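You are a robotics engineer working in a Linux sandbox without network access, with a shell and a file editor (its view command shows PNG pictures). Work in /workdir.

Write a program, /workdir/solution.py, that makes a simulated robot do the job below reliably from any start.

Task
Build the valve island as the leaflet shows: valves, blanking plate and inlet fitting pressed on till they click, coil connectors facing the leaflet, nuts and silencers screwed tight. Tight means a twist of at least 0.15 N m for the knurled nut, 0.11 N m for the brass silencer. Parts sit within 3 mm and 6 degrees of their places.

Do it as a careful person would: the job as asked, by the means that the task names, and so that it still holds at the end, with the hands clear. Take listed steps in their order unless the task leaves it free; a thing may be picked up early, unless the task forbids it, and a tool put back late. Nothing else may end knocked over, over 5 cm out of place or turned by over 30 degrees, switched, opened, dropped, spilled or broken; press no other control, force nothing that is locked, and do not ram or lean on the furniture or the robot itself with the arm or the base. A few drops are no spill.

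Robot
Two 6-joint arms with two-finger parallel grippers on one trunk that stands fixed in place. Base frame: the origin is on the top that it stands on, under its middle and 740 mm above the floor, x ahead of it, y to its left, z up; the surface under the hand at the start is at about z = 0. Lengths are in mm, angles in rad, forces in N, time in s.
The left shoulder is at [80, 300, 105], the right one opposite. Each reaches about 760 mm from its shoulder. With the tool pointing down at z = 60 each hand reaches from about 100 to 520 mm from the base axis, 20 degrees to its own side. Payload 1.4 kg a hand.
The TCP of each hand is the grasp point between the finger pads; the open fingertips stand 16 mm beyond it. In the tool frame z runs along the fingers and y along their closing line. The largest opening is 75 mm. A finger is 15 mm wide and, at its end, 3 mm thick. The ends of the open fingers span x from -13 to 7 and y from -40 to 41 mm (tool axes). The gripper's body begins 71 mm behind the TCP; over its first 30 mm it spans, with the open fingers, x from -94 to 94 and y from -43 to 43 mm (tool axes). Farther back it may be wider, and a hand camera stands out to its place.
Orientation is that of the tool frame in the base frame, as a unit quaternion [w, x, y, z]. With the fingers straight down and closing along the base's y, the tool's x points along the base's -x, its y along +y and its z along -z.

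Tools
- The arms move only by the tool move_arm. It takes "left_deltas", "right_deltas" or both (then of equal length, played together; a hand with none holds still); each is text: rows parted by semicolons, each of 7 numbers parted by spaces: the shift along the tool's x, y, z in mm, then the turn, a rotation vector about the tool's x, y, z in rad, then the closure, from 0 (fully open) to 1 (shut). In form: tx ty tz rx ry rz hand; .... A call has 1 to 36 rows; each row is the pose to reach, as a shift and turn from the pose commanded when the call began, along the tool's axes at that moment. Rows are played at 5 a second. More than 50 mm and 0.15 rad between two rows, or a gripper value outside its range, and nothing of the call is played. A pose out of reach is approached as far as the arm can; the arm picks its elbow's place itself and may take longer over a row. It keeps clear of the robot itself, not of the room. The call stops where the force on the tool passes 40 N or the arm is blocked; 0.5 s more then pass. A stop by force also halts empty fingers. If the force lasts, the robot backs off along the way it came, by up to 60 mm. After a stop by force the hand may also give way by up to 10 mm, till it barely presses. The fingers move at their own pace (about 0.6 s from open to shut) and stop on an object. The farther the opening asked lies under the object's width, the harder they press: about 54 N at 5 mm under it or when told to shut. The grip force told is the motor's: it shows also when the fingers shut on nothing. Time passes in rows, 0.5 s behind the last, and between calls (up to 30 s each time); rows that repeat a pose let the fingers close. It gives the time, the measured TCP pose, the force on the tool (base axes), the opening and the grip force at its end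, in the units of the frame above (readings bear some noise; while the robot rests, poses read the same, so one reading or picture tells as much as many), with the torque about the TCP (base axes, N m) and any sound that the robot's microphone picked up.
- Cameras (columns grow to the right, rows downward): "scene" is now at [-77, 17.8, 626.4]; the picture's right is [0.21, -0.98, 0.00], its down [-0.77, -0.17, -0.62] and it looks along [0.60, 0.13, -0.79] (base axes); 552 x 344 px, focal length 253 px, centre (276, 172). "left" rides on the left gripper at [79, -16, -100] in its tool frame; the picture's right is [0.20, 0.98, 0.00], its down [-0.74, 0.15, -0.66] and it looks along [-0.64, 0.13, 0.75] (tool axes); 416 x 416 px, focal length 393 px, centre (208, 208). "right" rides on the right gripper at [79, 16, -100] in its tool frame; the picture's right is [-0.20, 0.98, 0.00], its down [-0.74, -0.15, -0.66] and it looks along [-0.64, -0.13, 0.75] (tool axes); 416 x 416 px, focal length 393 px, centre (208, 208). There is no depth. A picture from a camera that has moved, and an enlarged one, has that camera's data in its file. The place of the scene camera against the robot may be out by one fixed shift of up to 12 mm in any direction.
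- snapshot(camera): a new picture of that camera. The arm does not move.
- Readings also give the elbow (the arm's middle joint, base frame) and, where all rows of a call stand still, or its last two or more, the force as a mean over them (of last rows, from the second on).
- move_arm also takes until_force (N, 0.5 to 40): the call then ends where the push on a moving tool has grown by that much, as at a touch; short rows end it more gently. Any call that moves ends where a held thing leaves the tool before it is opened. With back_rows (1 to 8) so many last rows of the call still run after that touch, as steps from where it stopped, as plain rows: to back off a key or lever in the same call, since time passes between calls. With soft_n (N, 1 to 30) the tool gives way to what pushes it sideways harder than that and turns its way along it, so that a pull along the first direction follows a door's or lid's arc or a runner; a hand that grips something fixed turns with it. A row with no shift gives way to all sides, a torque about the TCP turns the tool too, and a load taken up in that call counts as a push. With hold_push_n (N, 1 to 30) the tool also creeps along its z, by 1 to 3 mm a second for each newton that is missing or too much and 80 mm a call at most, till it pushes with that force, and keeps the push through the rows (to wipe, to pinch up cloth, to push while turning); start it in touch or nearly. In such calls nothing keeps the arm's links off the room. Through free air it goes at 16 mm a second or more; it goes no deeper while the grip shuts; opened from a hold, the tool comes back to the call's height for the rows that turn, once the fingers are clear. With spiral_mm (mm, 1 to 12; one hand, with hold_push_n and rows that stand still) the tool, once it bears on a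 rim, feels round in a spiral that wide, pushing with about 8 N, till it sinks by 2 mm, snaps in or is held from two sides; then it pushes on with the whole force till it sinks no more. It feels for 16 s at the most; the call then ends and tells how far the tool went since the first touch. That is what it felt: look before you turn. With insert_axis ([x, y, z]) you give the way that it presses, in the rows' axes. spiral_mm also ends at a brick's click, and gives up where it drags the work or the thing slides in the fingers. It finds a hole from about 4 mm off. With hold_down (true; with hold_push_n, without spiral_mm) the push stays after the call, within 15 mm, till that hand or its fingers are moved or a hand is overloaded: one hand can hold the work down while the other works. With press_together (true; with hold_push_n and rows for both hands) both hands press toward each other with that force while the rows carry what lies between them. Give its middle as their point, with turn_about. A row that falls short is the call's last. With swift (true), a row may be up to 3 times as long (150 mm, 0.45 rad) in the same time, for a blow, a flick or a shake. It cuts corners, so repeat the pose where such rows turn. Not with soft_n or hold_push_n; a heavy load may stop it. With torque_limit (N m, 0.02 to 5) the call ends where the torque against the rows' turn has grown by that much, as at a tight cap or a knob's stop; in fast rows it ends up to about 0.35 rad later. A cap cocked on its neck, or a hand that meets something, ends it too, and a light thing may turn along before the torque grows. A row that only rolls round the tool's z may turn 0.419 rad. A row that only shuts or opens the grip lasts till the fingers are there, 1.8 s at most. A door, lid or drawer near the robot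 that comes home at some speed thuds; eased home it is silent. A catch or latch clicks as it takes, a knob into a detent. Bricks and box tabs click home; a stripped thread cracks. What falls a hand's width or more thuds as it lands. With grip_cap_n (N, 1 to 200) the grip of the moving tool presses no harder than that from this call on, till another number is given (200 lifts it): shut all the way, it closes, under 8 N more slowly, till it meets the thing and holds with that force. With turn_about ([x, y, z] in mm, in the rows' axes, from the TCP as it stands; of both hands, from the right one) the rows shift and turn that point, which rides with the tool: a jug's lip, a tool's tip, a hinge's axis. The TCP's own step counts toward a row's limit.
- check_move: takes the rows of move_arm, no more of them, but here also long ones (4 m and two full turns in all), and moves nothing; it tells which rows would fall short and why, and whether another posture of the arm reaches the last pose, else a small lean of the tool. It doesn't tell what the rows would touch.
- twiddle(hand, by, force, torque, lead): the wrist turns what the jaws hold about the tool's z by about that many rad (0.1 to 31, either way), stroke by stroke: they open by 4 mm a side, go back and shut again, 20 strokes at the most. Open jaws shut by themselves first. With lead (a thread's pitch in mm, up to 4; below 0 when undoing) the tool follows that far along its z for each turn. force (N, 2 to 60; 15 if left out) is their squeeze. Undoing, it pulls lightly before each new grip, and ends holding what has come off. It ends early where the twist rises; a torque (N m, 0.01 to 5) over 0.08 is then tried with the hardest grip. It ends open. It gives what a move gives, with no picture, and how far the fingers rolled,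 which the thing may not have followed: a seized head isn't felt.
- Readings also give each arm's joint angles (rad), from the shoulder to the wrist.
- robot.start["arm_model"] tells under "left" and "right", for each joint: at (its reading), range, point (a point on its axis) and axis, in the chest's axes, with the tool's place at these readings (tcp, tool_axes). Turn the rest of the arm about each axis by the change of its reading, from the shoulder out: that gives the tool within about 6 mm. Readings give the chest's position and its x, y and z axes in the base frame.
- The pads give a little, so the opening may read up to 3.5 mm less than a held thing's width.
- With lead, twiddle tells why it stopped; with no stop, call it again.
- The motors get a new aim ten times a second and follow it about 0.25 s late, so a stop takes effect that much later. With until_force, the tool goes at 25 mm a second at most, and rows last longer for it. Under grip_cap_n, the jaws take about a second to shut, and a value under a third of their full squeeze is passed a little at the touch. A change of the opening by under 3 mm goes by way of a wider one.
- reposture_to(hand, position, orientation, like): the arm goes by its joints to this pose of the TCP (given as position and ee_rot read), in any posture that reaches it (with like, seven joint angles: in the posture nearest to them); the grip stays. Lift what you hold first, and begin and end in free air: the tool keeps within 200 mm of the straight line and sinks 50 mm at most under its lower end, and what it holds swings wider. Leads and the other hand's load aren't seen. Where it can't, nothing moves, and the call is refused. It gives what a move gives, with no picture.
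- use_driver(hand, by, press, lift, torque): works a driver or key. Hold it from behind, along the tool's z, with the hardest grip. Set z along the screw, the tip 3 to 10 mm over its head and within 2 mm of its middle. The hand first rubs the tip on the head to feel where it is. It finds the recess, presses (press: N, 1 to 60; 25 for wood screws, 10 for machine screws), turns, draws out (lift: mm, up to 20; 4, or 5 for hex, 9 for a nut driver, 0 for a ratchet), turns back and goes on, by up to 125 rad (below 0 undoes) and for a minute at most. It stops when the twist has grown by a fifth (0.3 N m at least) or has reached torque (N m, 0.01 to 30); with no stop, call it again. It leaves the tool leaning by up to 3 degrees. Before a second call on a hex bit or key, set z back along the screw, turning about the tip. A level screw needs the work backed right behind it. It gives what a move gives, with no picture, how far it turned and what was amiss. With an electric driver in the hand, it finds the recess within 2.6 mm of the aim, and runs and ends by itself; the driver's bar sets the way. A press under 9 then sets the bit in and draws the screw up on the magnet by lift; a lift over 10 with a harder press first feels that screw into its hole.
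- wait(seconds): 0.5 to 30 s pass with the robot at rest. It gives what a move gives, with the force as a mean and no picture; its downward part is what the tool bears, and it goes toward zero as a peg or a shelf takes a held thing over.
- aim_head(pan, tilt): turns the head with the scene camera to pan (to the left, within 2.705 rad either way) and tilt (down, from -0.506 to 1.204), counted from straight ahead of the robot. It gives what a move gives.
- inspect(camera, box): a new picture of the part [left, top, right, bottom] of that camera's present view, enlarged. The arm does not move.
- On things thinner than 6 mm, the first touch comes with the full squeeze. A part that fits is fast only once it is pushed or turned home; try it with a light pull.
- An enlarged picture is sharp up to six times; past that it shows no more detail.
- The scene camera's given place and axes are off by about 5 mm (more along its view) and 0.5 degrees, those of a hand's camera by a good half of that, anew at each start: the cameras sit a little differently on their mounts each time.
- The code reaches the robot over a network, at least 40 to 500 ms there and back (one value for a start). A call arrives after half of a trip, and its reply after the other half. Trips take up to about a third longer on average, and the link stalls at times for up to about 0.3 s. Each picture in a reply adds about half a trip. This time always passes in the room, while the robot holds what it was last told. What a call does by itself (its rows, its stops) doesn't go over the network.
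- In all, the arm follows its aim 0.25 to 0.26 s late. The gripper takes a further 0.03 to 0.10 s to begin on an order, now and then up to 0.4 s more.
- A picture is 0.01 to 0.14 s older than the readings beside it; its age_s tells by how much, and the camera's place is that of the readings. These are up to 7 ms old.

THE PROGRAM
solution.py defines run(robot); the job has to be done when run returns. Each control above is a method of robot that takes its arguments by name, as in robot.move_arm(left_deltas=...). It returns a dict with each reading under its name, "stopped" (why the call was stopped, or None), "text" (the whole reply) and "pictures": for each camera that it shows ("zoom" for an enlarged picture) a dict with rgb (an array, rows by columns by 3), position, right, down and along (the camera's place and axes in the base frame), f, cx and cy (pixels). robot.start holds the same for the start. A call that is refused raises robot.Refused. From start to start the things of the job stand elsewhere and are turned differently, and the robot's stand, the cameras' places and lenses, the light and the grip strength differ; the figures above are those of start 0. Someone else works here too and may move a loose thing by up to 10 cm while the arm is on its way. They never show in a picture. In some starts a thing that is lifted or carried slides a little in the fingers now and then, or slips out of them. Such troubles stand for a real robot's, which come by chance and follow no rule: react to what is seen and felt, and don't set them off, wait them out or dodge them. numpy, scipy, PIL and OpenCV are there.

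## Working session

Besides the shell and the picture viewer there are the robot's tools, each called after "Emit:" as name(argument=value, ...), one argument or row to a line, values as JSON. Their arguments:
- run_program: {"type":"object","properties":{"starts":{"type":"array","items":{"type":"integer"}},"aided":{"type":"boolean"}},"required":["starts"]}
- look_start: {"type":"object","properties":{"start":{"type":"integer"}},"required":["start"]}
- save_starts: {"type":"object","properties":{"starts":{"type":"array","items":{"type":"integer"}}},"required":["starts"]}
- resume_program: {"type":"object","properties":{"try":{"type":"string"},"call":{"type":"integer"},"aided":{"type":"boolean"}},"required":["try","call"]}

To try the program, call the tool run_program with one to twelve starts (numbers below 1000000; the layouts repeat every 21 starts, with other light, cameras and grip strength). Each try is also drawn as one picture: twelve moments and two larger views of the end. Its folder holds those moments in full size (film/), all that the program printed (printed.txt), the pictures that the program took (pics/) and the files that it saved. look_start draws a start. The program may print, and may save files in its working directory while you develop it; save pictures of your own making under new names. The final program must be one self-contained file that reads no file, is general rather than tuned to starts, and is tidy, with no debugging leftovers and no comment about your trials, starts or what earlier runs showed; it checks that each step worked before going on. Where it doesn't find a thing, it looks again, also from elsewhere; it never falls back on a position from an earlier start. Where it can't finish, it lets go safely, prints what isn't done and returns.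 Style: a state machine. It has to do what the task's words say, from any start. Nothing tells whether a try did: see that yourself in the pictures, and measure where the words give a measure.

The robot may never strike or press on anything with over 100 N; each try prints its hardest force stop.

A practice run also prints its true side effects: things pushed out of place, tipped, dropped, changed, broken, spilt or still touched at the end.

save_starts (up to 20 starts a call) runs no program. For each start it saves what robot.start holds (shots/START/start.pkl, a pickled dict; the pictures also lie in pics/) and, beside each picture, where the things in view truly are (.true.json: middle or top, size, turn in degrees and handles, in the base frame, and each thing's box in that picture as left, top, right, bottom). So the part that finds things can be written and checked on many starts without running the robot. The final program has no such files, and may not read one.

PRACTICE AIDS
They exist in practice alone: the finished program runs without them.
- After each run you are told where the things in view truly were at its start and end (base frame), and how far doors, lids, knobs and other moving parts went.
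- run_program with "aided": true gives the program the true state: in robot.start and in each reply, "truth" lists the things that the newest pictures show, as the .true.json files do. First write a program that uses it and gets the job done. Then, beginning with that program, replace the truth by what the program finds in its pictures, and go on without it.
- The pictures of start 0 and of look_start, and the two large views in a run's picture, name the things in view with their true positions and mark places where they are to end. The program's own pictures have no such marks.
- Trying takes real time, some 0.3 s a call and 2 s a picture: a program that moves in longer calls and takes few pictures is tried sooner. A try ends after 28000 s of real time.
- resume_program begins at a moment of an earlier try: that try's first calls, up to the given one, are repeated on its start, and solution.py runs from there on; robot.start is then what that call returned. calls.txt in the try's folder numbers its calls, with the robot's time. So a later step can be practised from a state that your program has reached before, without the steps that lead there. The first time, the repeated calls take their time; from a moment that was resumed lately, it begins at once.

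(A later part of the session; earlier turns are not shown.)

```bash
cd /workdir && cat src/j_skills.py src/d_fit.py
```

```text
# ----------------------------------------------------------------------------------------------------------
# What an arm does with the help of its camera
# ----------------------------------------------------------------------------------------------------------

# A thing counts as seen where this share of its edges is found.
SEEN = 0.5

# The hand's rolls for looking at a thing from several sides.
SIDES = (0.0, 70 * DEG, -70 * DEG)

# The grip for screwing, in N, lets the pads slip before a thread can strip.
SCREW_GRIP = 30.0

# The wrist's own friction reads as up to so many N m, and from so many on a thread is stiff.
FREE_TWIST, STIFF = 0.06, 0.1


class Worker:
    """An arm at work. `local` is the manifold's pose as its camera last saw it from close by."""

    def __init__(self, arm, world):
        self.arm, self.world, self.local = arm, world, None

    # Getting about

    def arrives(self, path, pace=1.0):
        arm = self.arm
        return arm.follow(path, pace=pace) or apart(arm.tool, arm.true_pose(path[-1])) < 12

    def move(self, path):
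        if not self.arrives(path):
            raise Trouble(f"the {self.arm.side} arm fell short")

    def travel(self, goal):
        """Far out the arm sways, so it goes slowly there; and its friction may pass for a block, so it tries twice."""
        arm = self.arm
        reach = norm((arm.true_pose(np.array([arm.q, goal]))[:, :3, 3] - arm.foot)[:, :2]).max()
        for _ in range(2):
            route = plan_route(arm, goal, self.world.obstacles(arm))
            if self.arrives(np.repeat(route, 2, 0)[:-1], np.clip((780 - reach) / 300, 0.4, 1)):
                return
        raise Trouble(f"the {arm.side} arm fell short")

    def may_take(self, tool):
        """Whether the robot would let the arm come down to this pose of the tool and move a little about it."""
        arm = self.arm
        descent = arm.above(tool, (50, 25, 0))
        if min(arm.self_gap(q, self.world.arms) for q in descent) >= 45:
            return True
        around = arm.postures(np.array([shift(*4 * rz(a * DEG)[:, 0]) @ tool for a in range(0, 360, 90)]))[0]
        return arm.permits([*(np.r_[q[0], FOLDED[1:]] for q in (arm.q, descent[0])), *descent, *around], last=7)

    def rise(self, by):
        self.move(self.arm.above(self.arm.tool, np.linspace(0, by, int(by / 7) + 2)[1:]))

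    def approach(self, tool, over):
        """Travels to well over a pose of the tool, and comes down to so far over it."""
        high, *path = self.arm.above(tool, over + np.array([18, 12, 6, 0]))
        self.travel(high)
        self.move(path)

    def set_opening(self, opening):
        if abs(self.arm.width - opening) > 1:
            self.arm.grip([opening])

    def let_go(self, obstacles):
        """Eases the fingers open as far as there is room, and takes them up off the part."""
        arm = self.arm
        top = apply(arm.tool @ arm.load.T, arm.load.shape.corners)[:, 2].max()
        arm.load = None
        arm.grip([arm.width + 3.5, arm.width + 3.5, best_opening(arm, arm.tool, arm.width + 1, obstacles)[0]])
        self.rise(max(top + 14 - height(arm, arm.q), 20))

    # Looking

    def sight(self, span):
        """A picture, in which the island is sought within span mm; that tells more of the arm's errors."""
        arm, M = self.arm, self.world.M
        island, covers = self.world.island()
        picture, covers = arm.picture(), covers + arm.covers(2)
        centre, pivot = picture.on_level(picture.middle - [0, 80], DECK), arm.tool[:3, 3]
        for sway, lean in itertools.product((0, 4, -4), (0, 3.5, -3.5, 7, -7)):
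            R = rot(rz(arm.q[0]) @ [sway, lean, 0] * DEG)
            T = search(island, about(R, pivot) @ M, picture, centre, span, np.arange(-6, 7, 3) * DEG, covers)
            for reach in (6, 4):
                fit = fit_edges(island, T, [picture], [30, 30, 30, 0.1, 0.1, 0.1], covers, reach, rounds=6)
                T = fit.T
            if fit.support > 0.78 or arm.calibrated:
                break
        tool, lever = M @ inv(fit.T) @ arm.tool, np.eye(6)
        lever[:3, 3:] = -np.cross(np.eye(3), tool[:3, 3] - M[:3, 3])
        trace("sight", fit.support, fit.count, d6(offset(tool, arm.tool)))
        show("sight", picture, [(island, fit.T)], covers)
        if fit.support > 0.78 and fit.count > 100:
            arm.learn(tool, lever @ fit.spread @ lever.T)
            picture.camera = tool @ arm.mount
            if arm.table is None:
                arm.table = table_colour(picture, M)
        picture.covers = [(shape, picture.camera @ inv(arm.mount), margin) for shape, _, margin in arm.covers(2)[:2]]
        return picture

    def face(self, point, distance=220, roll=0.0, part=None):
        """Goes to where the camera looks down on a point from between the fingers."""
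        self.travel(plan_view(self.world, self.arm, point, distance, roll, part))
        if self.arm.width < 25:
            self.set_opening(40)

    def close_up(self, shape, T, margin):
        return self.arm.picture(apply(T, shape.corners), margin)

    def fit_part(self, kind, T, picture, span, sigma, covers):
        """Fits a part that is expected at T, give or take span mm; a hexagon is tried at several turns."""
        shape, fits = SHAPES[kind], []
        for turn in (0, 20, -20) if kind in ("silencer", "fitting") else (0,):
            guess = T @ pose(rz(turn * DEG))
            found = search(shape, guess, picture, apply(T, shape.centre), span, covers=covers, grain=0.6)
            guess[:3, 3] += apply(found, shape.centre) - apply(guess, shape.centre)
            fits.append(fit_edges(shape, guess, [picture], sigma, covers, reach=1.5 + span / 10, rounds=6))
        return max(fits, key=lambda f: f.support)

    def locate(self, part, span):
        """Measures a part that lies just under the fingers."""
        covers = self.arm.covers(1.5) + [(s, T, 1) for s, T, _ in self.world.obstacles(part, *self.world.arms)]
        picture = self.close_up(part.shape, part.T, span + 3)
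        fit = self.fit_part(part.kind, part.T, picture, span, [4, 4, 4, 0.012, 0.012, 0.12], covers)
        trace("locate", fit.support, d6(offset(fit.T, part.T)))
        show("locate", picture, [(part.shape, fit.T)], covers)
        if fit.support < SEEN:
            raise Trouble(f"the {part.kind} is not where it was")
        part.T = fit.T

    def measure_load(self):
        """Measures how the part sits between the fingers; it may have slid, or turned about the pads or its stem."""
        arm, load, by_stem = self.arm, self.arm.load, self.arm.width < STEM_WIDTH + 3

        def fit_near(held, span):
            T, axes = arm.tool @ held, np.kron(np.eye(2), arm.tool[:3, :3])
            spread = axes @ np.diag(np.array([2, 1, 2, 0.012, 0.03, 0.015]) ** 2) @ axes.T
            spread[3:, 3:] += np.outer(T[:3, 2], T[:3, 2]) * 0.08 ** 2 * by_stem
            return self.fit_part(load.kind, T, picture, span, np.linalg.inv(spread), arm.covers()[:2])

        picture = self.close_up(load.shape, arm.tool @ load.T, 7)
        fit = fit_near(load.T, 7)
        if fit.support < 0.6:
            trace("load astray", fit.support)
            picture = self.close_up(load.shape, arm.tool @ load.T, 20)
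            turns = itertools.product(range(-30, 31, 10), (0, -20, 20) if by_stem else (0,))
            fits = [fit_near(about(ry(a * DEG), PAD) @ load.T @ about(rz(b * DEG), [0, STEM_Y, 0]), 14) for a, b in turns]
            fit = fit_near(inv(arm.tool) @ max(fits, key=lambda f: f.support).T, 5)
        trace("load", fit.support, d6(offset(inv(arm.tool) @ fit.T, load.T)), arm.width)
        show("load", picture, [(load.shape, fit.T)], arm.covers()[:2])
        if fit.support < SEEN:
            raise Trouble(f"the {load.kind} is not held as it should be")
        load.T = inv(arm.tool) @ fit.T

    def measure_island(self):
        """Gives the number of edge points that the measurement rests on."""
        (island, covers), arm, M = self.world.island(), self.arm, self.world.M
        picture, covers = arm.picture(), covers + arm.covers(1.5)
        point = apply(arm.tool, TIP) - 30 * UP
        slid = apply(search(island, M, picture, point, 9, covers=covers, grain=1) @ inv(M), point) - point
        fit = max((fit_edges(island, T, [picture], [2.5, 2.5, 2.5, 0.005, 0.005, 0.008], covers, 5, M, rounds=7)
                   for T in (M, shift(*slid) @ M)), key=lambda f: f.support)
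        trace("island", fit.support, fit.count, d6(offset(fit.T, self.world.M)))
        show("island", picture, [(island, fit.T)], covers)
        if fit.support < SEEN:
            raise Trouble("the island is not where it should be")
        self.local = fit.T
        return fit.count * (fit.support > 0.7)

    def measure_seated(self, slot):
        """The share of its edges that a part on the island shows, and how far it is off its place."""
        seat = self.local @ slot.seat
        covers = self.arm.covers(1.5) + [(MANIFOLD, self.local, -0.5)]
        covers += [(s.shape, shift(z=s.rests_at * (not s.fast)) @ self.local @ s.seat, -0.3)
                   for s in self.world.slots if s.filled and s is not slot]
        T = shift(z=slot.rests_at * (not slot.fast)) @ seat
        picture = self.close_up(slot.shape, T, 10)
        free = self.fit_part(slot.kind, T, picture, 8, [2, 2, 2, 0.02, 0.02, 0.1], covers)
        fit = fit_edges(slot.shape, free.T, [picture], [0.15, 0.15, 9, 0.02, 0.02, 9], covers, reach=2, prior=T)
        trace("seated", fit.support, free.support, fit.count, d6(offset(fit.T, seat)))
        show("seated", picture, [(slot.shape, fit.T)], covers)
        return max(fit.support, free.support - 0.2) * min(1, fit.count / 50), offset(fit.T, seat)

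    def miss_of(self, slot):
        """How far a part is off its place, as seen from here or else from other sides; None if it is not there."""
        top, findings = apply(self.world.M @ slot.seat, slot.shape.high * UP), [(0.45, None)]
        for roll in (None, *SIDES) if norm(apply(self.arm.tool, TIP) - top) < 60 else SIDES:
            if roll is not None:
                self.face(top, 170, roll)
                self.sight(15)
            with contextlib.suppress(Trouble):
                if self.measure_island() > 100 or roll is not None:
                    findings.append(self.measure_seated(slot))
            if findings[-1][0] > 0.6:
                break
        return max(findings, key=lambda finding: finding[0])[1]

    def look_round(self, point, kinds):
        """Looks at a place from several sides for parts of these kinds, however they lie."""
        pictures = []
        self.set_opening(FULL_OPENING)
        for roll in SIDES:
            self.face(point, 240, roll)
            pictures.append(self.sight(15))
        return [kind for kind in kinds if self.world.notice_stray(self.arm, pictures, point, kind)]

    # Putting a part in

    def hand_for(self, T):
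        """The tool's pose that brings the load to T; a round one is turned no more than it has to be."""
        arm = self.arm
        return (spun_like(T, arm.tool @ arm.load.T) if arm.load.kind in ROUND else T) @ inv(arm.load.T)

    def height_over(self, slot):
        return (inv(self.local @ slot.seat) @ self.arm.tool @ self.arm.load.T)[2, 3]

    def enter(self, slot, aside):
        """Lines the load up just over its pins, hole or stem, shifted by aside, and dips it. True if it went in."""
        arm = self.arm
        for over in (6.0, 4.5, 4.5):
            self.measure_load()
            self.measure_island()
            foot, before = arm.load.T[:3, 3], arm.tool
            way = arm.jacobian(arm.q, foot)[:, 1]
            meeting = shift(*(aside + (slot.meets_at - 1) * UP)) @ self.local @ slot.seat
            goal = self.hand_for(nudge(meeting, way / way[2] * np.repeat([over, 7], 3)))
            ok = arm.settle(goal, foot)
            trace("settled", ok, d6(offset(arm.tool @ shift(*foot), goal @ shift(*foot))))
            if norm(offset(arm.tool, before) * [1, 1, 0.5, 100, 100, 100]) < 3:
                break
        deep = max(slot.meets_at - 3.5, slot.rests_at + 1.5)
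        arm.dip(self.height_over(slot) - deep + 3.5, foot)
        trace("dipped", slot.meets_at - self.height_over(slot), d6(offset(arm.tool, self.hand_for(self.local @ slot.seat))))
        if self.height_over(slot) > deep:
            arm.dip(4, foot)
            trace("dipped", slot.meets_at - self.height_over(slot))
        if slot.kind in VALVE_COLOURS and deep < self.height_over(slot) < slot.meets_at:
            self.bear_down(slot, foot)
            trace("forced", slot.meets_at - self.height_over(slot), slot.fast)
        return slot.fast or self.height_over(slot) < deep

    def bear_down(self, slot, point):
        """Pushes harder and harder till the slot's part clicks, and eases off."""
        for force in slot.pushes:
            self.world.heed_clicks(self.arm, slot)
            if not slot.fast:
                self.arm.push(force, point)
        self.arm.push(0, point)
        self.world.heed_clicks(self.arm, slot)

    def stroke(self, tools, sink, piece=30):
        """Shuts the fingers and turns them through these poses as they sink, so many at a time, till it gets stiff.

        Gives the twist that is left in the wrist.
        """
        arm = self.arm
        path = arm.solve(np.array([shift(z=-sink * s) @ T for s, T in zip(np.linspace(0, 1, len(tools)), tools)]), 0.0)
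        arm.grip([0, 0], SCREW_GRIP)
        for postures in np.array_split(path, math.ceil(len(path) / piece)):
            arm.follow(postures[::-2][::-1], pace=3)
            if arm.moment[2] > STIFF:
                break
        return arm.moment[2]

    def swing_back(self, tools, opening):
        """Opens the fingers and takes them back to the first of these poses from wherever a stroke has ended."""
        arm = self.arm
        reached = np.argmin([norm(rotvec(inv(T) @ arm.tool)) for T in tools])
        arm.follow([arm.q, arm.q, *arm.solve(tools[:max(reached, 1):3][::-1], 0.0)], opening, pace=3)


# ----------------------------------------------------------------------------------------------------------
# Pictures, and fitting a shape's edges to them
# ----------------------------------------------------------------------------------------------------------

TONES = np.array([[0.33, 0.34, 0.33], [1.0, 0, -1.0], [-0.5, 1.0, -0.5]], np.float32).T


class Picture:
    """A picture, its camera's pose in whatever frame the shapes are fitted in, and what of the hand is in its way."""

    def __init__(self, data, camera=None):
        self.rgb, self.f = np.ascontiguousarray(data["rgb"]), float(data["f"])
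        self.middle = np.array([data["cx"], data["cy"]]) - 0.5
        self.size = np.array(self.rgb.shape[1::-1])
        if camera is None:
            u, _, v = np.linalg.svd(np.array([data["right"], data["down"], data["along"]]).T)
            camera = pose(u @ v, data["position"])
        self.camera, self.covers = camera, []
        self._tones = None

    @property
    def eye(self):
        return self.camera[:3, 3]

    @property
    def tones(self):
        """Logarithmic brightness and two colour differences, so that edges count alike in light and shade."""
        if self._tones is None:
            tones = np.log(self.rgb.astype(np.float32) + 14) @ TONES
            self._tones = np.dstack([cv2.GaussianBlur(tones[..., 0], (0, 0), 0.7),
                                     cv2.GaussianBlur(tones[..., 1:], (0, 0), 1.1)])
        return self._tones

    def project(self, points):
        local = (np.asarray(points, float) - self.eye) @ self.camera[:3, :3]
        return self.middle + self.f * local[..., :2] / np.maximum(local[..., 2:], 1.0)

    def rays(self, pixels):
        xy = (np.asarray(pixels, float) - self.middle) / self.f
        return np.concatenate([xy, np.ones_like(xy[..., :1])], -1) @ self.camera[:3, :3].T

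    def on_level(self, pixels, z):
        rays = self.rays(pixels)
        return self.eye + rays * ((z - self.eye[2]) / np.minimum(rays[..., 2:], -1e-3))

    def shows(self, pixels, margin=0):
        return ((pixels >= margin) & (pixels <= self.size - 1 - margin)).all(-1)

    def scale(self, point):
        """Pixels to the mm at a point."""
        return self.f / max((point - self.eye) @ self.camera[:3, 2], 30.0)

    def reduced(self, factor):
        rgb = cv2.resize(self.rgb, None, fx=factor, fy=factor, interpolation=cv2.INTER_AREA)
        cx, cy = (self.middle + 0.5) * factor
        return Picture({"rgb": rgb, "f": self.f * factor, "cx": cx, "cy": cy}, self.camera)


def sample(image, pixels):
    return cv2.remap(image, np.asarray(pixels, np.float32), None, cv2.INTER_LINEAR, borderMode=cv2.BORDER_REPLICATE)


def edge_points(shape, T, picture, covers=(), spacing=5.0):
    """Points on the edges that the picture should show, and the edges' directions, in the shape's frame.

    covers: (shape, pose, margin) of the things that may be in the way.
    """
    eye = apply(inv(T), picture.eye)
    edges = shape.seen_edges(eye)
    way = edges[:, 1] - edges[:, 0]
    nearest = np.clip(np.sum((eye - edges[:, 0]) * way, 1) / np.sum(way * way, 1), 0, 1)
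    sight = edges[:, 0] + nearest[:, None] * way - eye
    share = norm(np.cross(way, unit(sight))) * picture.f / norm(sight) / spacing
    ends = np.cumsum(share)
    stops = np.arange(0.5, ends[-1])
    which = np.searchsorted(ends, stops)
    points = edges[which, 1] - way[which] * ((ends[which] - stops) / share[which])[:, None]
    keep = picture.shows(picture.project(apply(T, points)), 3)
    points, which = points[keep], which[keep]
    keep = ~shape.hides(points, eye, -0.08)
    for other, place, margin in (*covers, *picture.covers):
        keep &= ~other.hides(apply(inv(place) @ T, points), apply(inv(place), picture.eye), margin)
    return points[keep] + edges[which[keep], 2], unit(way[which[keep]])


def edge_normals(picture, points, ways):
    pixels = picture.project(points)
    along = unit(picture.project(points + 0.1 * ways) - pixels)
    return pixels, np.c_[-along[:, 1], along[:, 0]]


def find_steps(picture, pixels, normals, reach):
    """The three strongest steps in tone across each edge point: their offsets in pixels and their strengths."""
    across = np.arange(-reach - 2, reach + 3)
    line = pixels[:, None] + across[None, :, None] * normals[:, None]
    side = np.c_[normals[:, 1], -normals[:, 0]][:, None]
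    profile = sum(sample(picture.tones, line + k * side) for k in (-1.6, 0, 1.6)) / 3
    step = norm(profile[:, 2:] - profile[:, :-2])
    before, here, after = step[:, :-2], step[:, 1:-1], step[:, 2:]
    strength = np.where((here >= before) & (here > after), here, 0)
    place = across[2:-2] + 0.5 * (before - after) / np.minimum(before - 2 * here + after, -1e-6)
    best = np.argsort(-strength, 1)[:, :3]
    return np.take_along_axis(place, best, 1), np.take_along_axis(strength, best, 1)


class Fit:
    """A fitted pose, the share of the edge points that found an edge, their number, and the pose's spread."""

    def __init__(self, T, support, count, spread):
        self.T, self.support, self.count, self.spread = T, support, count, spread


def fit_edges(shape, T, pictures, sigma, covers=(), reach=2.5, prior=None, rounds=5):
    """Moves the pose T till the shape's edges lie on those of the pictures.

    sigma: the spread of the prior pose (three shifts, three turns), or its 6 x 6 inverse covariance.
    reach: how far, in mm, the edges may lie from where T puts them.
    """
    prior = T if prior is None else prior
    sigma = np.asarray(sigma, float)
    stiffness = sigma if sigma.ndim == 2 else np.diag(sigma ** -2.0)
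    normal_matrix, support, count = stiffness, 0.0, 0
    for turn in range(rounds):
        views = []
        for picture in pictures:
            points, ways = edge_points(shape, T, picture, covers)
            if len(points) < 4:
                continue
            world = apply(T, points)
            pixels, normals = edge_normals(picture, world, ways @ T[:3, :3].T)
            scale = picture.scale(world.mean(0))
            fine = max(0.6, 0.1 * scale)
            width = fine * max(reach * scale / 2 / fine, 1) ** (1 - turn / max(rounds - 1, 1))
            places, strengths = find_steps(picture, pixels, normals, int(2.2 * width + 2))
            merit = np.clip((strengths - 0.02) / 0.06, 0, 1) * np.clip(strengths / 0.25, 0, 1) ** 0.5
            views.append((picture, points, pixels, normals, places, merit, width, fine))
        if not views:
            break
        for _ in range(3):
            normal_matrix, gradient = stiffness.copy(), -stiffness @ offset(T, prior)
            found = count = 0
            for picture, points, pixels, normals, places, merit, width, fine in views:
                world = apply(T, points)
                now = picture.project(world)
                misses = places - np.sum((now - pixels) * normals, 1)[:, None]
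                weights = merit / (1 + (misses / width) ** 2 / 2) ** 2
                pick = weights.argmax(1)[:, None]
                miss, weight = (np.take_along_axis(a, pick, 1)[:, 0] for a in (misses, weights))
                depth = (world - picture.eye) @ picture.camera[:3, 2]
                pull = np.c_[normals * picture.f, -np.sum(normals * (now - picture.middle), 1)]
                pull = pull @ picture.camera[:3, :3].T / depth[:, None]
                J = np.c_[pull, np.cross(world - T[:3, 3], pull)]
                found += np.sum((np.abs(miss) < 2 * fine) & (weight > 0.02))
                count += len(miss)
                weight = weight / (1.5 * width) ** 2
                normal_matrix += J.T @ (J * weight[:, None])
                gradient += J.T @ (weight * miss)
            T = nudge(T, np.linalg.solve(normal_matrix, gradient))
            support = found / count
    return Fit(T, support, count, np.linalg.inv(normal_matrix))


def slide_scores(shape, T, picture, span, grain, covers=()):
    """How well the shape's edges meet the picture's when slid by up to span mm, in steps of about grain mm.

    Gives the scores and, for each, the slide in pixels.
    """
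    points, ways = edge_points(shape, T, picture, covers, spacing=7.0)
    if len(points) < 10:
        return np.zeros((1, 1)), np.zeros((1, 1, 2))
    world = apply(T, points)
    pixels, normals = edge_normals(picture, world, ways @ T[:3, :3].T)
    scale = picture.scale(world.mean(0))
    k = max(1, int(round(grain * scale)))
    n = int(span * scale / k) + 1
    tones = picture.tones[:picture.size[1] // k * k, :picture.size[0] // k * k]
    small = cv2.resize(tones, tuple(picture.size // k), interpolation=cv2.INTER_AREA)
    gx, gy = (cv2.Sobel(small, cv2.CV_32F, *d, scale=0.25) for d in ((1, 0), (0, 1)))
    maps = []
    for a in np.arange(12) * math.pi / 12:
        across, along = norm(gx * math.cos(a) + gy * math.sin(a)), norm(gy * math.cos(a) - gx * math.sin(a))
        maps.append(np.pad(np.clip(across - 1.5 * along, 0, None) / (across + 0.15), n + 1))
    bins = np.round(np.arctan2(normals[:, 1], normals[:, 0]) * 12 / math.pi).astype(int) % 12
    scores = np.zeros((2 * n + 1, 2 * n + 1), np.float32)
    for (u, v), b in zip(((pixels + 0.5) // k).astype(int) + 1, bins):
        scores += maps[b][v:v + 2 * n + 1, u:u + 2 * n + 1]
    steps = np.arange(-n, n + 1) * k
    return scores / len(points), np.dstack(np.meshgrid(steps, steps))


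def swing(T, picture, point, slide):
    """T turned about the camera, so that a point moves in the picture by slide."""
    R = align(unit(point - picture.eye), unit(picture.rays(picture.project(point) + slide)))
    return pose(R, picture.eye - R @ picture.eye) @ T


def zoom_box(whole, points, margin):
    """The part of a camera's whole view that holds the points and a margin in mm, enlarged six times at most."""
    points = np.atleast_2d(points)
    pixels = whole.project(points)
    grow = margin * whole.scale(points.mean(0))
    low, high = (pixels.min(0) - grow).clip(0, whole.size), (pixels.max(0) + grow).clip(0, whole.size)
    half = whole.size / 2 * np.clip(((high - low) / whole.size).max(), 1 / 6, 1)
    centre = ((low + high) / 2).clip(half, whole.size - half)
    return [int(round(v)) for v in (*(centre - half), *(centre + half))]
```

```bash
cd /workdir && cat src/e_arm.py src/c_parts.py
```

```text
# ----------------------------------------------------------------------------------------------------------
# The arms
# ----------------------------------------------------------------------------------------------------------

UPPER_ARM, FOREARM, FOREARM_BEND, WRIST_LINK = 264.0, math.hypot(245, 60), math.atan2(60, 245), 74.0
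SHOULDER_OUT, SHOULDER_UP = 20.0, 105.0
WRIST_TO_TCP = np.array([44.0, 0.0, 166.3])
PAD, TIP = np.array([-2.0, 0.0, 8.0]), np.array([1.0, 0.0, 16.0])
FULL_OPENING, EMPTY = 75.0, 4.0

# What separates the true arm from its motors: six joint offsets, a shift and a tilt of its foot against the head
# camera's view, and the sag of the three pitch joints. The robot's readings are set to be right in one posture.
ERROR_USUAL = np.r_[0, 0, 0, -2 * DEG, np.zeros(10)]
ERROR_SPREAD = np.r_[np.array([1, 1, 1, 3.5, 2, 3]) * DEG, 9, 9, 5, np.array([0.4, 0.4, 0.4, 0.4, 0.5]) * DEG]
TRUE_POSTURE = np.array([0.0, 0.44, 1.33, 1.38, 0.0, 0.0])

# The joints are springs (N mm per rad) with friction: they stop short of their aim, and a pulse must pass a floor.
STIFFNESS = np.array([80, 80, 80, 10, 10, 10]) * 1000.0
FRICTION_LAG = np.array([0.38, 0.16, 0.88, 0.68, 0.72, 0.74]) * DEG
PULSE_FLOOR, PULSE_GAIN = np.array([1.35, 1.45, 1.4, 1.05, 1.05, 1.18]), np.array([1.6, 1.35, 1.45, 2.1, 2.2, 1.9])


class Trouble(Exception):
    """A step did not work; the state machine decides what to do about it."""


def quaternion_matrix(q):
    q = np.asarray(q, float)
    return rot(unit(q[1:]) * 2 * math.atan2(norm(q[1:]), q[0]))


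def matrix_quaternion(T):
    v = rotvec(T)
    return [math.cos(norm(v) / 2), *map(float, unit(v) * math.sin(norm(v) / 2))]


def pointing_down(yaw, tilt=0.0):
    """The tool's orientation with its fingers down, their ends swung by tilt toward the heading yaw."""
    return rz(yaw) @ ry(math.pi - tilt)


class Arm:
    """One arm. Its joints q are: azimuth, shoulder, elbow, wrist pitch, wrist swing and roll, alike on both sides."""

    def __init__(self, robot, side):
        self.robot, self.side = robot, side
        self.sign = -1 if side == "left" else 1
        self.foot = np.r_[robot.start["arm_model"][side]["point"][0][:2], 0.0]
        ranges = np.array(robot.start["arm_model"][side]["range"])[[0, 1, 3, 4, 5, 6]]
        ranges[0], ranges[4] = np.sort(self.sign * ranges[0]), ranges[4] - math.pi / 2
        ranges[2, 0] = FOREARM_BEND + 4 * DEG
        self.low, self.high = ranges.T
        self.errors, self.bias, self.stand = ERROR_USUAL, self.reading_bias(ERROR_USUAL), self.foot_error(ERROR_USUAL)
        self.sightings, self.mount_support = [], 0.5
        self.opening, self.clicks = FULL_OPENING, []
        self.table, self.load, self.calibrated = None, None, False
        self.note(robot.start)
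        self.commanded = self.told
        self.swung_out, self.drawn_in = self.parking(-self.sign * 70 * DEG, 262), self.parking(self.q[0], 142)
        self.home = self.drawn_in
        self.mount = self.told_mount = inv(self.told) @ Picture(robot.start["pictures"][side]).camera

    # Kinematics

    def link_poses(self, q):
        """The upper arm at the shoulder, the forearm at the elbow, the wrist and the tool, for one posture or many."""
        azimuth, shoulder, elbow, pitch, swing, roll = np.transpose(q)
        turn, hand = rz(azimuth), rx(swing) @ rz(roll)
        upper = pose(turn @ ry(shoulder), self.foot + turn @ [SHOULDER_OUT, 0, SHOULDER_UP])
        fore = upper @ pose(ry(elbow), (0, 0, UPPER_ARM))
        wrist = fore @ pose(ry(pitch), (-FOREARM * math.sin(FOREARM_BEND), 0, FOREARM * math.cos(FOREARM_BEND)))
        return upper, fore, wrist, wrist @ pose(hand, hand @ WRIST_TO_TCP + WRIST_LINK * UP)

    def tool_pose(self, q):
        return self.link_poses(q)[3]

    def joints_for(self, T):
        """The inverse of tool_pose, for one pose or many; where one is out of reach, the arm stretches toward it."""
        x, y, z = (T[..., :3, 3] - T[..., :3, :3] @ WRIST_TO_TCP - self.foot).T
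        radius, rows = np.hypot(x, y), np.swapaxes(T.T, 0, 1)
        ahead, aside = (x * rows[0] + y * rows[1]) / radius, (x * rows[1] - y * rows[0]) / radius
        pitch = np.arctan2(ahead[2], rows[2, 2]) % (2 * math.pi)
        out, up = radius - SHOULDER_OUT - WRIST_LINK * np.sin(pitch), z - SHOULDER_UP - WRIST_LINK * np.cos(pitch)
        cosine = (out * out + up * up - UPPER_ARM ** 2 - FOREARM ** 2) / (2 * UPPER_ARM * FOREARM)
        bend = np.arccos(np.clip(cosine, -1, 1))
        shoulder = np.arctan2(out, up) - np.arctan2(FOREARM * np.sin(bend), UPPER_ARM + FOREARM * np.cos(bend))
        elbow = bend + FOREARM_BEND
        return np.array([np.arctan2(y, x), shoulder, elbow, pitch - shoulder - elbow,
                         -np.arcsin(np.clip(aside[2], -1, 1)), np.arctan2(aside[0], aside[1])]).T

    @staticmethod
    def joint_errors(q, errors):
        levers = np.sin(np.cumsum(q[..., 1:4], -1) - [0, FOREARM_BEND, 0]) - [0, 1, 0]
        loads = levers @ np.array([[1, 0, 0], [0.5, 1, 0], [0.2, 0.4, 1]])
        return errors[:6] + (errors[11:] * loads) @ np.eye(3, 6, 1)

    def foot_error(self, errors):
        R = rx(errors[9]) @ ry(errors[10])
        return pose(R, self.foot + errors[6:9] - R @ self.foot)

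    def reading_bias(self, errors):
        """The shift from the tool's pose as the robot tells it to where the motors alone would put it."""
        q = TRUE_POSTURE
        return shift(*(self.tool_pose(q) - self.tool_pose(q + self.joint_errors(q, errors)))[:3, 3])

    def true_pose(self, q):
        return self.stand @ self.tool_pose(q + self.joint_errors(q, self.errors))

    def reckoned(self, q):
        """The joints as the robot reckons them; it is these that it keeps within their ranges and off itself."""
        return self.joints_for(inv(self.bias) @ self.tool_pose(q))

    def rooms(self, q):
        """How far each joint is from its ends; the elbow needs more room toward the straight arm."""
        both = np.array([q + self.joint_errors(q, self.errors), self.reckoned(q)])
        return np.minimum((both - self.low) / [1, 1, 4, 1, 1, 1], self.high - both).min(0)

    def postures(self, T):
        """The joints that truly bring the tool to one pose or many, and the least room that they have to their ends."""
        true = self.joints_for(inv(self.stand) @ T)
        q = true - self.joint_errors(true - self.errors[:6], self.errors)
        return q, self.rooms(q).min(-1)

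    def solve(self, T, margin=DEG):
        q, room = self.postures(T)
        if np.min(room) < margin:
            raise Trouble("a pose is out of reach")
        return q

    def above(self, T, heights):
        """Postures so far over the pose T, along the pads; the tool leans where it has to, and backs off the arm's base."""
        out = (T[:3, 3] - self.foot) * [1, 1, 0]
        leaning = np.array([nudge(T, np.r_[0, 0, 0, np.cross(unit(out), UP) * lean * DEG]) for lean in range(45)])
        way = UP + np.clip((150 - norm(out)) / 50, 0, 1) * unit(out)
        way -= T[:3, 1] * (way @ T[:3, 1])
        options = (self.postures(shift(*way * height) @ leaning) for height in heights)
        return [q[np.argmax(np.minimum(room, 2.5 * DEG))] for q, room in options]

    def parking(self, azimuth, radius):
        return self.joints_for(pose(pointing_down(azimuth), self.foot + rz(azimuth) @ [radius, 0, 140]))

    def shapes_at(self, poses, opening):
        hand = (finger_shape(round(opening)), GRIPPER, CAMERAS[self.side])
        return [(shape, poses[3]) for shape in hand] + list(zip(LINKS, poses))[::-1]

    def body(self, q, opening):
        """The shapes of the fingers, the gripper, the camera, the wrist, the forearm and the upper arm."""
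        return self.shapes_at(self.stand @ np.array(self.link_poses(q + self.joint_errors(q, self.errors))), opening)

    def self_gap(self, q, arms):
        """How far, as the robot reckons it, the hand keeps off the pole, the arm's own base and the other arm, parked."""
        body = self.shapes_at(self.link_poses(self.reckoned(q)), 40)
        robot = [(POLE, pose()), body[5]] + [(FOOT, shift(*arm.foot)) for arm in arms]
        robot += [link for arm in arms if arm is not self for link in arm.body(arm.home, arm.width)]
        return gap(body[:4], robot, 45)

    def jacobian(self, q, point=(0, 0, 0)):
        """Shift of a point of the tool, and turn of the tool, for each joint."""
        at = shift(*point)
        here = self.true_pose(q) @ at
        return np.array([offset(T, here) for T in self.true_pose(q + 1e-5 * np.eye(6)) @ at]).T / 1e-5

    @property
    def q(self):
        return self.joints_for(self.bias @ self.told)

    @property
    def aim(self):
        return self.joints_for(self.bias @ self.commanded)

    @property
    def tool(self):
        return self.true_pose(self.q)

    def learn(self, tool, spread):
        """Takes in where the camera says that the tool truly is, and fits the arm's errors to all such sightings."""
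        spread = spread + np.diag(np.array([0.8, 0.8, 0.8, 0.004, 0.004, 0.004]) ** 2)
        others = [s for s in self.sightings if apart(s[0], self.told, 200) > 30]
        self.sightings = others[:4] + others[4:][-12:] + [(self.told, tool, np.linalg.inv(np.linalg.cholesky(spread)))]
        told, seen, whitening = zip(*self.sightings)

        def misses(scaled):
            errors = ERROR_USUAL + scaled * ERROR_SPREAD
            q = self.joints_for(self.reading_bias(errors) @ told)
            expected = self.foot_error(errors) @ self.tool_pose(q + self.joint_errors(q, errors))
            return np.array([white @ offset(a, b) for white, a, b in zip(whitening, seen, expected)])

        scaled = (self.errors - ERROR_USUAL) / ERROR_SPREAD
        for turn in range(3):
            miss = misses(scaled)
            trust = 1 / np.sqrt(1 + (norm(miss) / 6) ** 2) if turn else np.ones(len(miss))
            J = np.array([((misses(scaled + d) - miss) * trust[:, None]).ravel() / 1e-4
                          for d in 1e-4 * np.eye(len(scaled))]).T
            scaled = scaled - np.linalg.solve(J.T @ J + np.eye(len(scaled)),
                                              J.T @ (miss * trust[:, None]).ravel() + scaled)
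        self.errors = ERROR_USUAL + scaled * ERROR_SPREAD
        self.bias, self.stand = self.reading_bias(self.errors), self.foot_error(self.errors)

    # Readings and pictures

    def note(self, reply):
        self.told = pose(quaternion_matrix(reply[self.side + "_ee_rot"]), reply[self.side + "_position"])
        self.width, self.squeeze = reply[self.side + "_gripper_width"], reply[self.side + "_grasp_force"]
        self.force, self.moment = np.array(reply[self.side + "_ft_force"]), np.array(reply[self.side + "_moment"])
        self.text, self.stopped = reply["text"], reply["stopped"]
        self.listen(reply)

    def listen(self, reply):
        """Notes where the hand was when a catch was heard to take hold (snap) or to let go (pop)."""
        sounds = re.findall(r"snap|pop", " ".join(re.findall(r"heard:.*", reply["text"])))
        self.clicks += [(apply(self.tool, PAD), sound) for sound in sorted(sounds, reverse=True)]

    def picture(self, points=None, margin=0.0):
        """A picture of the hand's camera once it has stopped swaying, enlarged round these points if any are given."""
        for _ in range(4):
            if points is None:
                reply = self.robot.snapshot(camera=self.side)
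            else:
                whole = Picture(self.robot.start["pictures"][self.side], self.tool @ self.mount)
                reply = self.robot.inspect(camera=self.side, box=zoom_box(whole, points, margin))
            picture = Picture(reply["pictures"][self.side if points is None else "zoom"])
            self.listen(reply)
            before, self.told = self.told, picture.camera @ inv(self.told_mount)
            picture.camera = self.tool @ self.mount
            if apart(before, self.told, 200) < 3:
                break
            trace("swaying", apart(before, self.told, 200))
            self.note(self.robot.wait(seconds=0.5))
        return picture

    def covers(self, margin=1.0):
        """The fingers, the gripper and the load, as things that hide edges from the hand's camera."""
        load = [(self.load.shape, self.tool @ self.load.T, margin)] if self.load else []
        return [(finger_shape(round(self.width, 1)), self.tool, margin), (GRIPPER, self.tool, margin)] + load

    def find_fingers(self):
        """Finds the camera's true place on the hand from the open fingertips."""
        tool, outline = self.tool, fingertip_outline(self.width)
        tips = apply(tool, [[0, side * self.width / 2, 6] for side in (-1, 1)])
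        pictures, fits = [self.picture(tip, 18) for tip in tips], []
        for tip, picture in zip(tips, pictures):
            slid = apply(search(outline, tool, picture, tip, 11, grain=0.5) @ inv(tool), tip) - tip
            fits.append(fit_edges(outline, shift(*slid) @ tool, pictures, [4, 4, 4, 1e-5, 1e-5, 1e-5], reach=4, rounds=7))
        fit = max(fits, key=lambda f: f.support)
        trace("finger fit", [f.support for f in fits])
        show("finger0", pictures[0], [(outline, fit.T)])
        show("finger1", pictures[1], [(outline, fit.T)])
        if fit.support > self.mount_support:
            self.mount, self.mount_support = inv(fit.T) @ tool @ self.mount, fit.support

    # Moving

    def anchor(self):
        """Makes the pose that the arm stands in the commanded one, so that the next rows start from a known pose."""
        T = self.tool_pose(np.clip(self.joints_for(self.told), self.low + DEG, self.high - DEG))
        try:
            self.note(self.robot.reposture_to(hand=self.side, position=T[:3, 3].tolist(),
                                              orientation=matrix_quaternion(T)))
            self.commanded = T
        except self.robot.Refused:
            if self.stopped or "out of reach" in self.text:
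                self.commanded = self.told

    def rows(self, poses, openings):
        """The text that commands these poses; a turn runs on past half a circle, rather than jump to the other side."""
        rows, turn = [], np.zeros(3)
        for D, opening in zip(inv(self.commanded) @ poses, openings):
            turns = rotvec(D) - np.outer([0, 2 * math.pi], unit(rotvec(D)))
            turn = turns[norm(turns - turn).argmin()]
            rows.append(" ".join(f"{v:.6f}" for v in (*D[:3, 3], *turn, 1 - opening / FULL_OPENING)))
        return "; ".join(rows)

    def in_steps(self, path, pace=1):
        """The poses to command for a row of postures, with as many put between as the length of a row asks for."""
        steps = [self.commanded]
        for a, b in zip([self.aim, *path], path):
            n, excess = 0, 2.0
            while excess > 1:
                n = max(n + 1, int(n * excess))
                poses = self.tool_pose(self.reckoned(np.linspace(a, b, n + 1)).clip(self.low + 0.004, self.high - 0.004))
                moves = np.array([offset(B, A) for A, B in zip(poses, poses[1:])])
                excess = max(norm(moves[:, :3]).max() / 42, norm(moves[:, 3:]).max() / 0.13) / pace
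            steps += list(poses[1:])
        return np.array(steps[1:])

    def play(self, path, opening=None, pace=1.0, pressing=False, **options):
        """Commands a row of joint postures, with what it takes to bear the load. False if the arm fell short."""
        if self.load:
            path = [self.pushing(q, -WEIGHTS[self.load.kind], self.load.middle) for q in path]
        if pace > 1:
            options["swift"] = True
        steps = self.in_steps(path, pace)
        wanted = np.atleast_1d(self.opening if opening is None else opening).clip(0, FULL_OPENING)
        openings = np.r_[wanted, np.full(len(steps) - len(wanted), wanted[-1])]
        for i in range(0, len(steps), 36):
            rows = self.rows(steps[i:i + 36], openings[i:i + 36])
            self.note(self.robot.move_arm(**{self.side + "_deltas": rows}, **options))
            self.commanded, self.opening = steps[i:i + 36][-1], float(openings[i:i + 36][-1])
            if self.load and self.width < EMPTY:
                raise Trouble(f"the {self.load.kind} has slipped out")
            if self.stopped and "blocked" not in self.stopped and not pressing:
                raise Trouble(f"the {self.side} arm was stopped: {self.stopped}")
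            if self.stopped or "out of reach" in self.text:
                self.anchor()
                return False
        return True

    def permits(self, path, last=36):
        """Whether the robot, which keeps the arm off itself, would play so many last rows of a path in full."""
        steps = self.in_steps(path, 2.5)
        if len(steps) > 36:
            steps = np.concatenate([steps[np.linspace(0, len(steps) - 11, 26).astype(int)], steps[-10:]])
        reply = self.robot.check_move(**{self.side + "_deltas": self.rows(steps, [self.opening] * len(steps))})
        short = re.search(r"fall short: row [\d, ]*?(\d+) \(", reply["text"])
        return not short or int(short[1]) <= len(steps) - last

    @staticmethod
    def lag(q, ways):
        """How far friction holds each joint back when it moves these ways; it grows with the weight on the joint."""
        upper, fore, hand = np.sin(np.cumsum(q[1:4]) - [0, FOREARM_BEND, 0])
        weight = np.abs([0, upper + 0.7 * fore + 0.15 * hand, 1, hand, 0, 0])
        return ways * (FRICTION_LAG + weight * ([0, 1.02, 0, 0.2, 0, 0] - ways * [0, 0.22, 0.1, 0.15, 0, 0]) * DEG)

    def settle(self, T, point=(0, 0, 0), across=0.4, along=2.0, turn=1.0 * DEG):
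        """Brings a point of the tool to where the pose T has it, within so much across and along the way it dips.

        Friction holds a joint against small commands, so it is tapped along by short pulses, and only as many
        joints as the remaining miss needs are moved.
        """
        def excess(d):
            return max(norm(d[:2]), abs(d[2]), norm(d[3:]))

        boost = np.ones(6)
        for _ in range(12):
            q = self.q
            J, measure = self.jacobian(q, point), np.eye(6)
            measure[:2, 2] = -J[:2, 1] / J[2, 1]
            measure /= np.array([across, across, along, turn, turn, turn])[:, None]
            J, miss = measure @ J, measure @ offset(T @ shift(*point), self.tool @ shift(*point))
            if excess(miss) < 1:
                return True
            for joints in ([3, 4], [0, 3], [0, 3, 4, 5], [0, 1, 3, 4, 5], [0, 1, 2, 3, 4, 5]):
                free = np.isin(range(6), joints)
                for _ in range(2):
                    A = J * free
                    step = np.linalg.solve(A.T @ A + np.eye(6) / (6 * DEG) ** 2, A.T @ miss)
                    free &= self.rooms(q + step + self.lag(q, np.sign(step))) > 0
                if excess(miss - J @ step) < 0.75:
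                    break
            step *= min(1.0, 2.5 * DEG / np.abs(step).max()) * (np.abs(step) > 0.03 * DEG)
            lag = self.lag(q, np.sign(step)) * boost
            rows = [lag * PULSE_FLOOR + PULSE_GAIN * step]
            if np.abs(step[:3]).max() > 0.6 * DEG:
                rows = [lag + step * share for share in (0.5, 1, 1)]
            if not step.any() or not self.play(q + [*rows, step]):
                return False
            short = (step - (self.q - q)) * np.sign(step) / (np.abs(step) + 0.1 * DEG)
            boost = (boost + 0.18 * short.clip(-1, 1)).clip(0.6, 1.7)
        return False

    def line(self, start, end, step):
        """Joint postures along the straight way between two true poses of the tool."""
        d = offset(end, start)
        n = int(max(norm(d[:3]) / step, norm(d[3:]) / 0.1)) + 1
        return self.solve(np.array([nudge(start, d * (i + 1) / n) for i in range(n)]), -2 * DEG)

    def follow(self, path, opening=None, pace=1.0):
        """Plays a path with each joint sent ahead by what friction holds it back."""
        ways = np.clip(np.diff([self.q, *path], axis=0) / (0.4 * DEG), -1, 1)
        ahead = [q + 0.9 * self.lag(q, way) for q, way in zip(path, ways)]
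        return self.play(ahead + [ahead[-1], path[-1]], opening, pace)

    def dip(self, depth, point):
        """Lowers a point of the tool by the shoulder alone, which keeps it from drifting sideways; below zero it rises."""
        q, shoulder = self.q, np.eye(6)[1]
        angle = -depth / self.jacobian(q, point)[2, 1]
        lag, shares = self.lag(q, np.sign(angle) * shoulder), np.linspace(0, 1, int(abs(depth) / 2) + 2)[1:]
        self.play([q + lag + shoulder * angle * share for share in shares])

    def pushing(self, q, force, point):
        """The aim with which a point of the tool bears down with this force while the joints stand at q."""
        return q - self.jacobian(q, point)[2] * force / STIFFNESS

    def push(self, force, point):
        aim = self.pushing(self.q, force, point)
        self.play([*np.linspace(self.aim, aim, 4)[1:], aim], pressing=True)

    def grip(self, openings, force=200.0):
        """Moves the fingers through these openings while the joints rest where they are."""
        return self.play([self.q] * len(openings), openings, grip_cap_n=force)


# ----------------------------------------------------------------------------------------------------------
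# The things of the job. A part's frame lies in the middle of its underside.
# ----------------------------------------------------------------------------------------------------------

DECK = 40.0
STATIONS = -115.0 + 46.0 * np.arange(5)
EXHAUSTS, INLET = (-165.0, 165.0), 118.0
STEM_Y, COIL_HOLE_Y = 19.1, -6.0
VALVE_COLOURS = ("blue", "red", "green", "yellow")


def manifold_shape():
    """Its x runs along it and its y toward the leaflet."""
    solids, marks = [box(-185, 185, -38, 38, 6, DECK, "steel")], []
    for x in STATIONS:
        marks.append((rectangle(x - 12.5, x + 12.5, -34, 34, DECK + 0.3), "black"))
        marks += [(circle(2.5, DECK + 0.3, x, y, 12), "steel") for y in (-9, 0, 9)]
        solids += [drum(r, DECK + 5, DECK + 7.2, "steel", x, y, r - 1.25, 12) for y, r in ((-20, 4), (20, 2.75))]
    for x in (*EXHAUSTS, INLET):
        marks += [(circle(5.25, DECK, x), "black"), (rectangle(x - 14, x + 14, -31.5, -22.5, DECK), "white")]
    return Shape(solids, marks)


def valve_shape(colour):
    return Shape([box(-12.9, 12.9, -35, 35, 0.4, 28, colour, 0.6), box(-12.9, 12.9, -34.5, 1.8, 28, 34, colour, 0.6),
                  drum(4.35, 28, 55.8, "chrome", y=STEM_Y, n=16), drum(3.85, 55.8, 64.2, "chrome", y=STEM_Y, n=16),
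                  drum(3.85, 64.2, 66, "chrome", y=STEM_Y, top=3, n=16)],
                 [(rectangle(-11, 11, -31.1, -22.8, 34.1), "white"), (circle(2.85, 34.3, 0, -8, 12), "black")])


MANIFOLD = manifold_shape()
SHAPES = {colour: valve_shape(colour) for colour in VALVE_COLOURS}
SHAPES["plate"] = Shape([box(-12.9, 12.9, -35, 35, 0.4, 16, "grey", 0.6)],
                        [(rectangle(-11, 11, -31.1, -22.8, 16.1), "white")])
SHAPES["coil"] = Shape([box(-12, 12, -22, 10, 0, 28, "black", 1), box(-8.5, 8.5, 10, 22, 4, 24, "orange", 1.5)],
                       [(circle(4.8, 28, 0, COIL_HOLE_Y), "black")])
SHAPES["nut"] = Shape([drum(8, 0, 4, "steel"), drum(11.2, 4, 15.6, "steel")], [(circle(5.2, 16), "black")])
SHAPES["silencer"] = Shape([drum(4.5, 0, 9.5, "brass"), hexagon(18.2, 9.5, 17.2, "brass"),
                            drum(8.45, 17.2, 40.9, "bronze", top=8), drum(8, 40.9, 43, "bronze", top=6.5)])
SHAPES["fitting"] = Shape([drum(4.8, 1.5, 14.6, "chrome"), hexagon(17.5, 14.6, 20.7, "chrome"),
                           drum(8.83, 20.7, 36.5, "azure"), drum(8.3, 36.9, 39.7, "azure")],
                          [(circle(3.9, 40), "black")])
MAIN_COLOUR = {"plate": "grey", "coil": "black", "nut": "steel", "silencer": "bronze", "fitting": "azure",
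               **{colour: colour for colour in VALVE_COLOURS}}
COUNTS = {kind: {"coil": 4, "nut": 4, "silencer": 2}.get(kind, 1) for kind in SHAPES}
WEIGHTS = {"plate": 0.7, "coil": 0.7, "silencer": 0.4, "fitting": 0.2, "nut": 0.2, **dict.fromkeys(VALVE_COLOURS, 1.3)}
ROUND = ("nut", "silencer", "fitting")

MANIFOLD_BASE, OUTLETS = Shape([box(-208, 208, -32, 32, 0, 9, "black")]), Shape([box(-135, 89, -53, -38, 12, 32, "blue")])
RACK = Shape([box(-73, 73, -15, 15, 0, 26, "steel")], [(circle(5.75, 26, x), "black") for x in (-44, 0, 44)])
SHEET, SHEET_SLOPE = Shape([box(-210, 210, 0, 298, -1, 0)]), 60 * DEG
EASEL = Shape([Solid(*([(x, y, z), (x, 195, z), (x, 195, 266), (x, 148, 266)] for x in (-210, 210)), colour)
               for y, z, colour in ((-2, 0, "white"), (20, 39, "any"))])
BACK_BOARD = Shape([box(-720, 720, 468, 500, 0, 600)])
POLE = Shape([drum(50, 0, 12, n=12), box(-33, 33, -33, 33, 12, 75),
              Solid(circle(20, 0, n=8), circle(18, 560, -150, n=8))])


@functools.lru_cache(maxsize=None)
def rest_poses(kind):
    """The ways in which a part can lie on the table with its middle over the origin; upright comes first."""
    ups = [(0, 0, 1), (1, 0, 0), (0, 0.51, -0.86) if kind in VALVE_COLOURS else (0, 1e-6, -1)]
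    ups += [] if kind in ROUND else [(-1, 0, 0), (0, 1, 0), (0, -1, 0)]
    shape, turns = SHAPES[kind], [align(unit(np.array(up, float)), UP) for up in ups]
    return [pose(R, np.r_[-(R @ shape.centre)[:2], 0 if R[2, 2] == 1 else -lowest([(shape, pose(R))])]) for R in turns]


def finger_shape(width):
    """The fingers at this opening, in the tool's frame; the two tips come first."""
    def ring(side, z, inner, outer):
        return [(x, side * (width / 2 + y), z) for x, y in (*inner, *outer)]

    tips, roots = [], []
    for side in (-1, 1):
        end = ring(side, 16, [(-4, -0.1), (7, -0.1)], [(5, 3.6), (-4, 3.6)])
        pad = ring(side, -11, [(-30.8, 0.5), (7, 0.5)], [(7, 7.7), (-22, 7.7)])
        root = ring(side, -60, [(-75, 0.5), (7, 0.5)], [(7, 26), (-65, 26)])
        tips.append(Solid(end, pad))
        roots.append(Solid(pad, root))
    return Shape(tips + roots)


def fingertip_outline(width):
    """The fingertips against the background, as the hand's camera sees them."""
    corners = [(7, 7.3, -11), (5.5, 3.3, 15.6), (5.5, 2, 16.4), (6.3, 0, 15.8), (-4, -0.1, 16), (-30.8, 0.5, -11)]
    return Outline([[(x, side * (width / 2 + y), z) for x, y, z in corners] for side in (-1, 1)])


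GRIPPER = Shape([box(-99, 8, -43, 43, -92, -58), drum(32, -200, -92, x=-44, n=8)])
CAMERAS = {side: Shape([box(-13, 13, -14, 14, -15, 15).moved(pose(ry(-40 * DEG), (90, y, -115))),
                        Solid(rectangle(-17, -13, -12, 12, -136), rectangle(78, 88, y - 10, y + 10, -112))])
           for side, y in (("left", -18), ("right", 18))}
FOOT = Shape([box(-36, 36, -100, 100, 0, 8), drum(40, 8, 60, n=12), drum(58, 60, 140, n=12)])
LINKS = [Shape([box(-36, 36, -38, 38, -36, 264)]),
         Shape([box(-98, 45, -50, 50, -45, 90), box(-92, -28, -33, 33, 90, 278)]),
         Shape([box(-72, 34, -42, 42, -34, 108)])]
```

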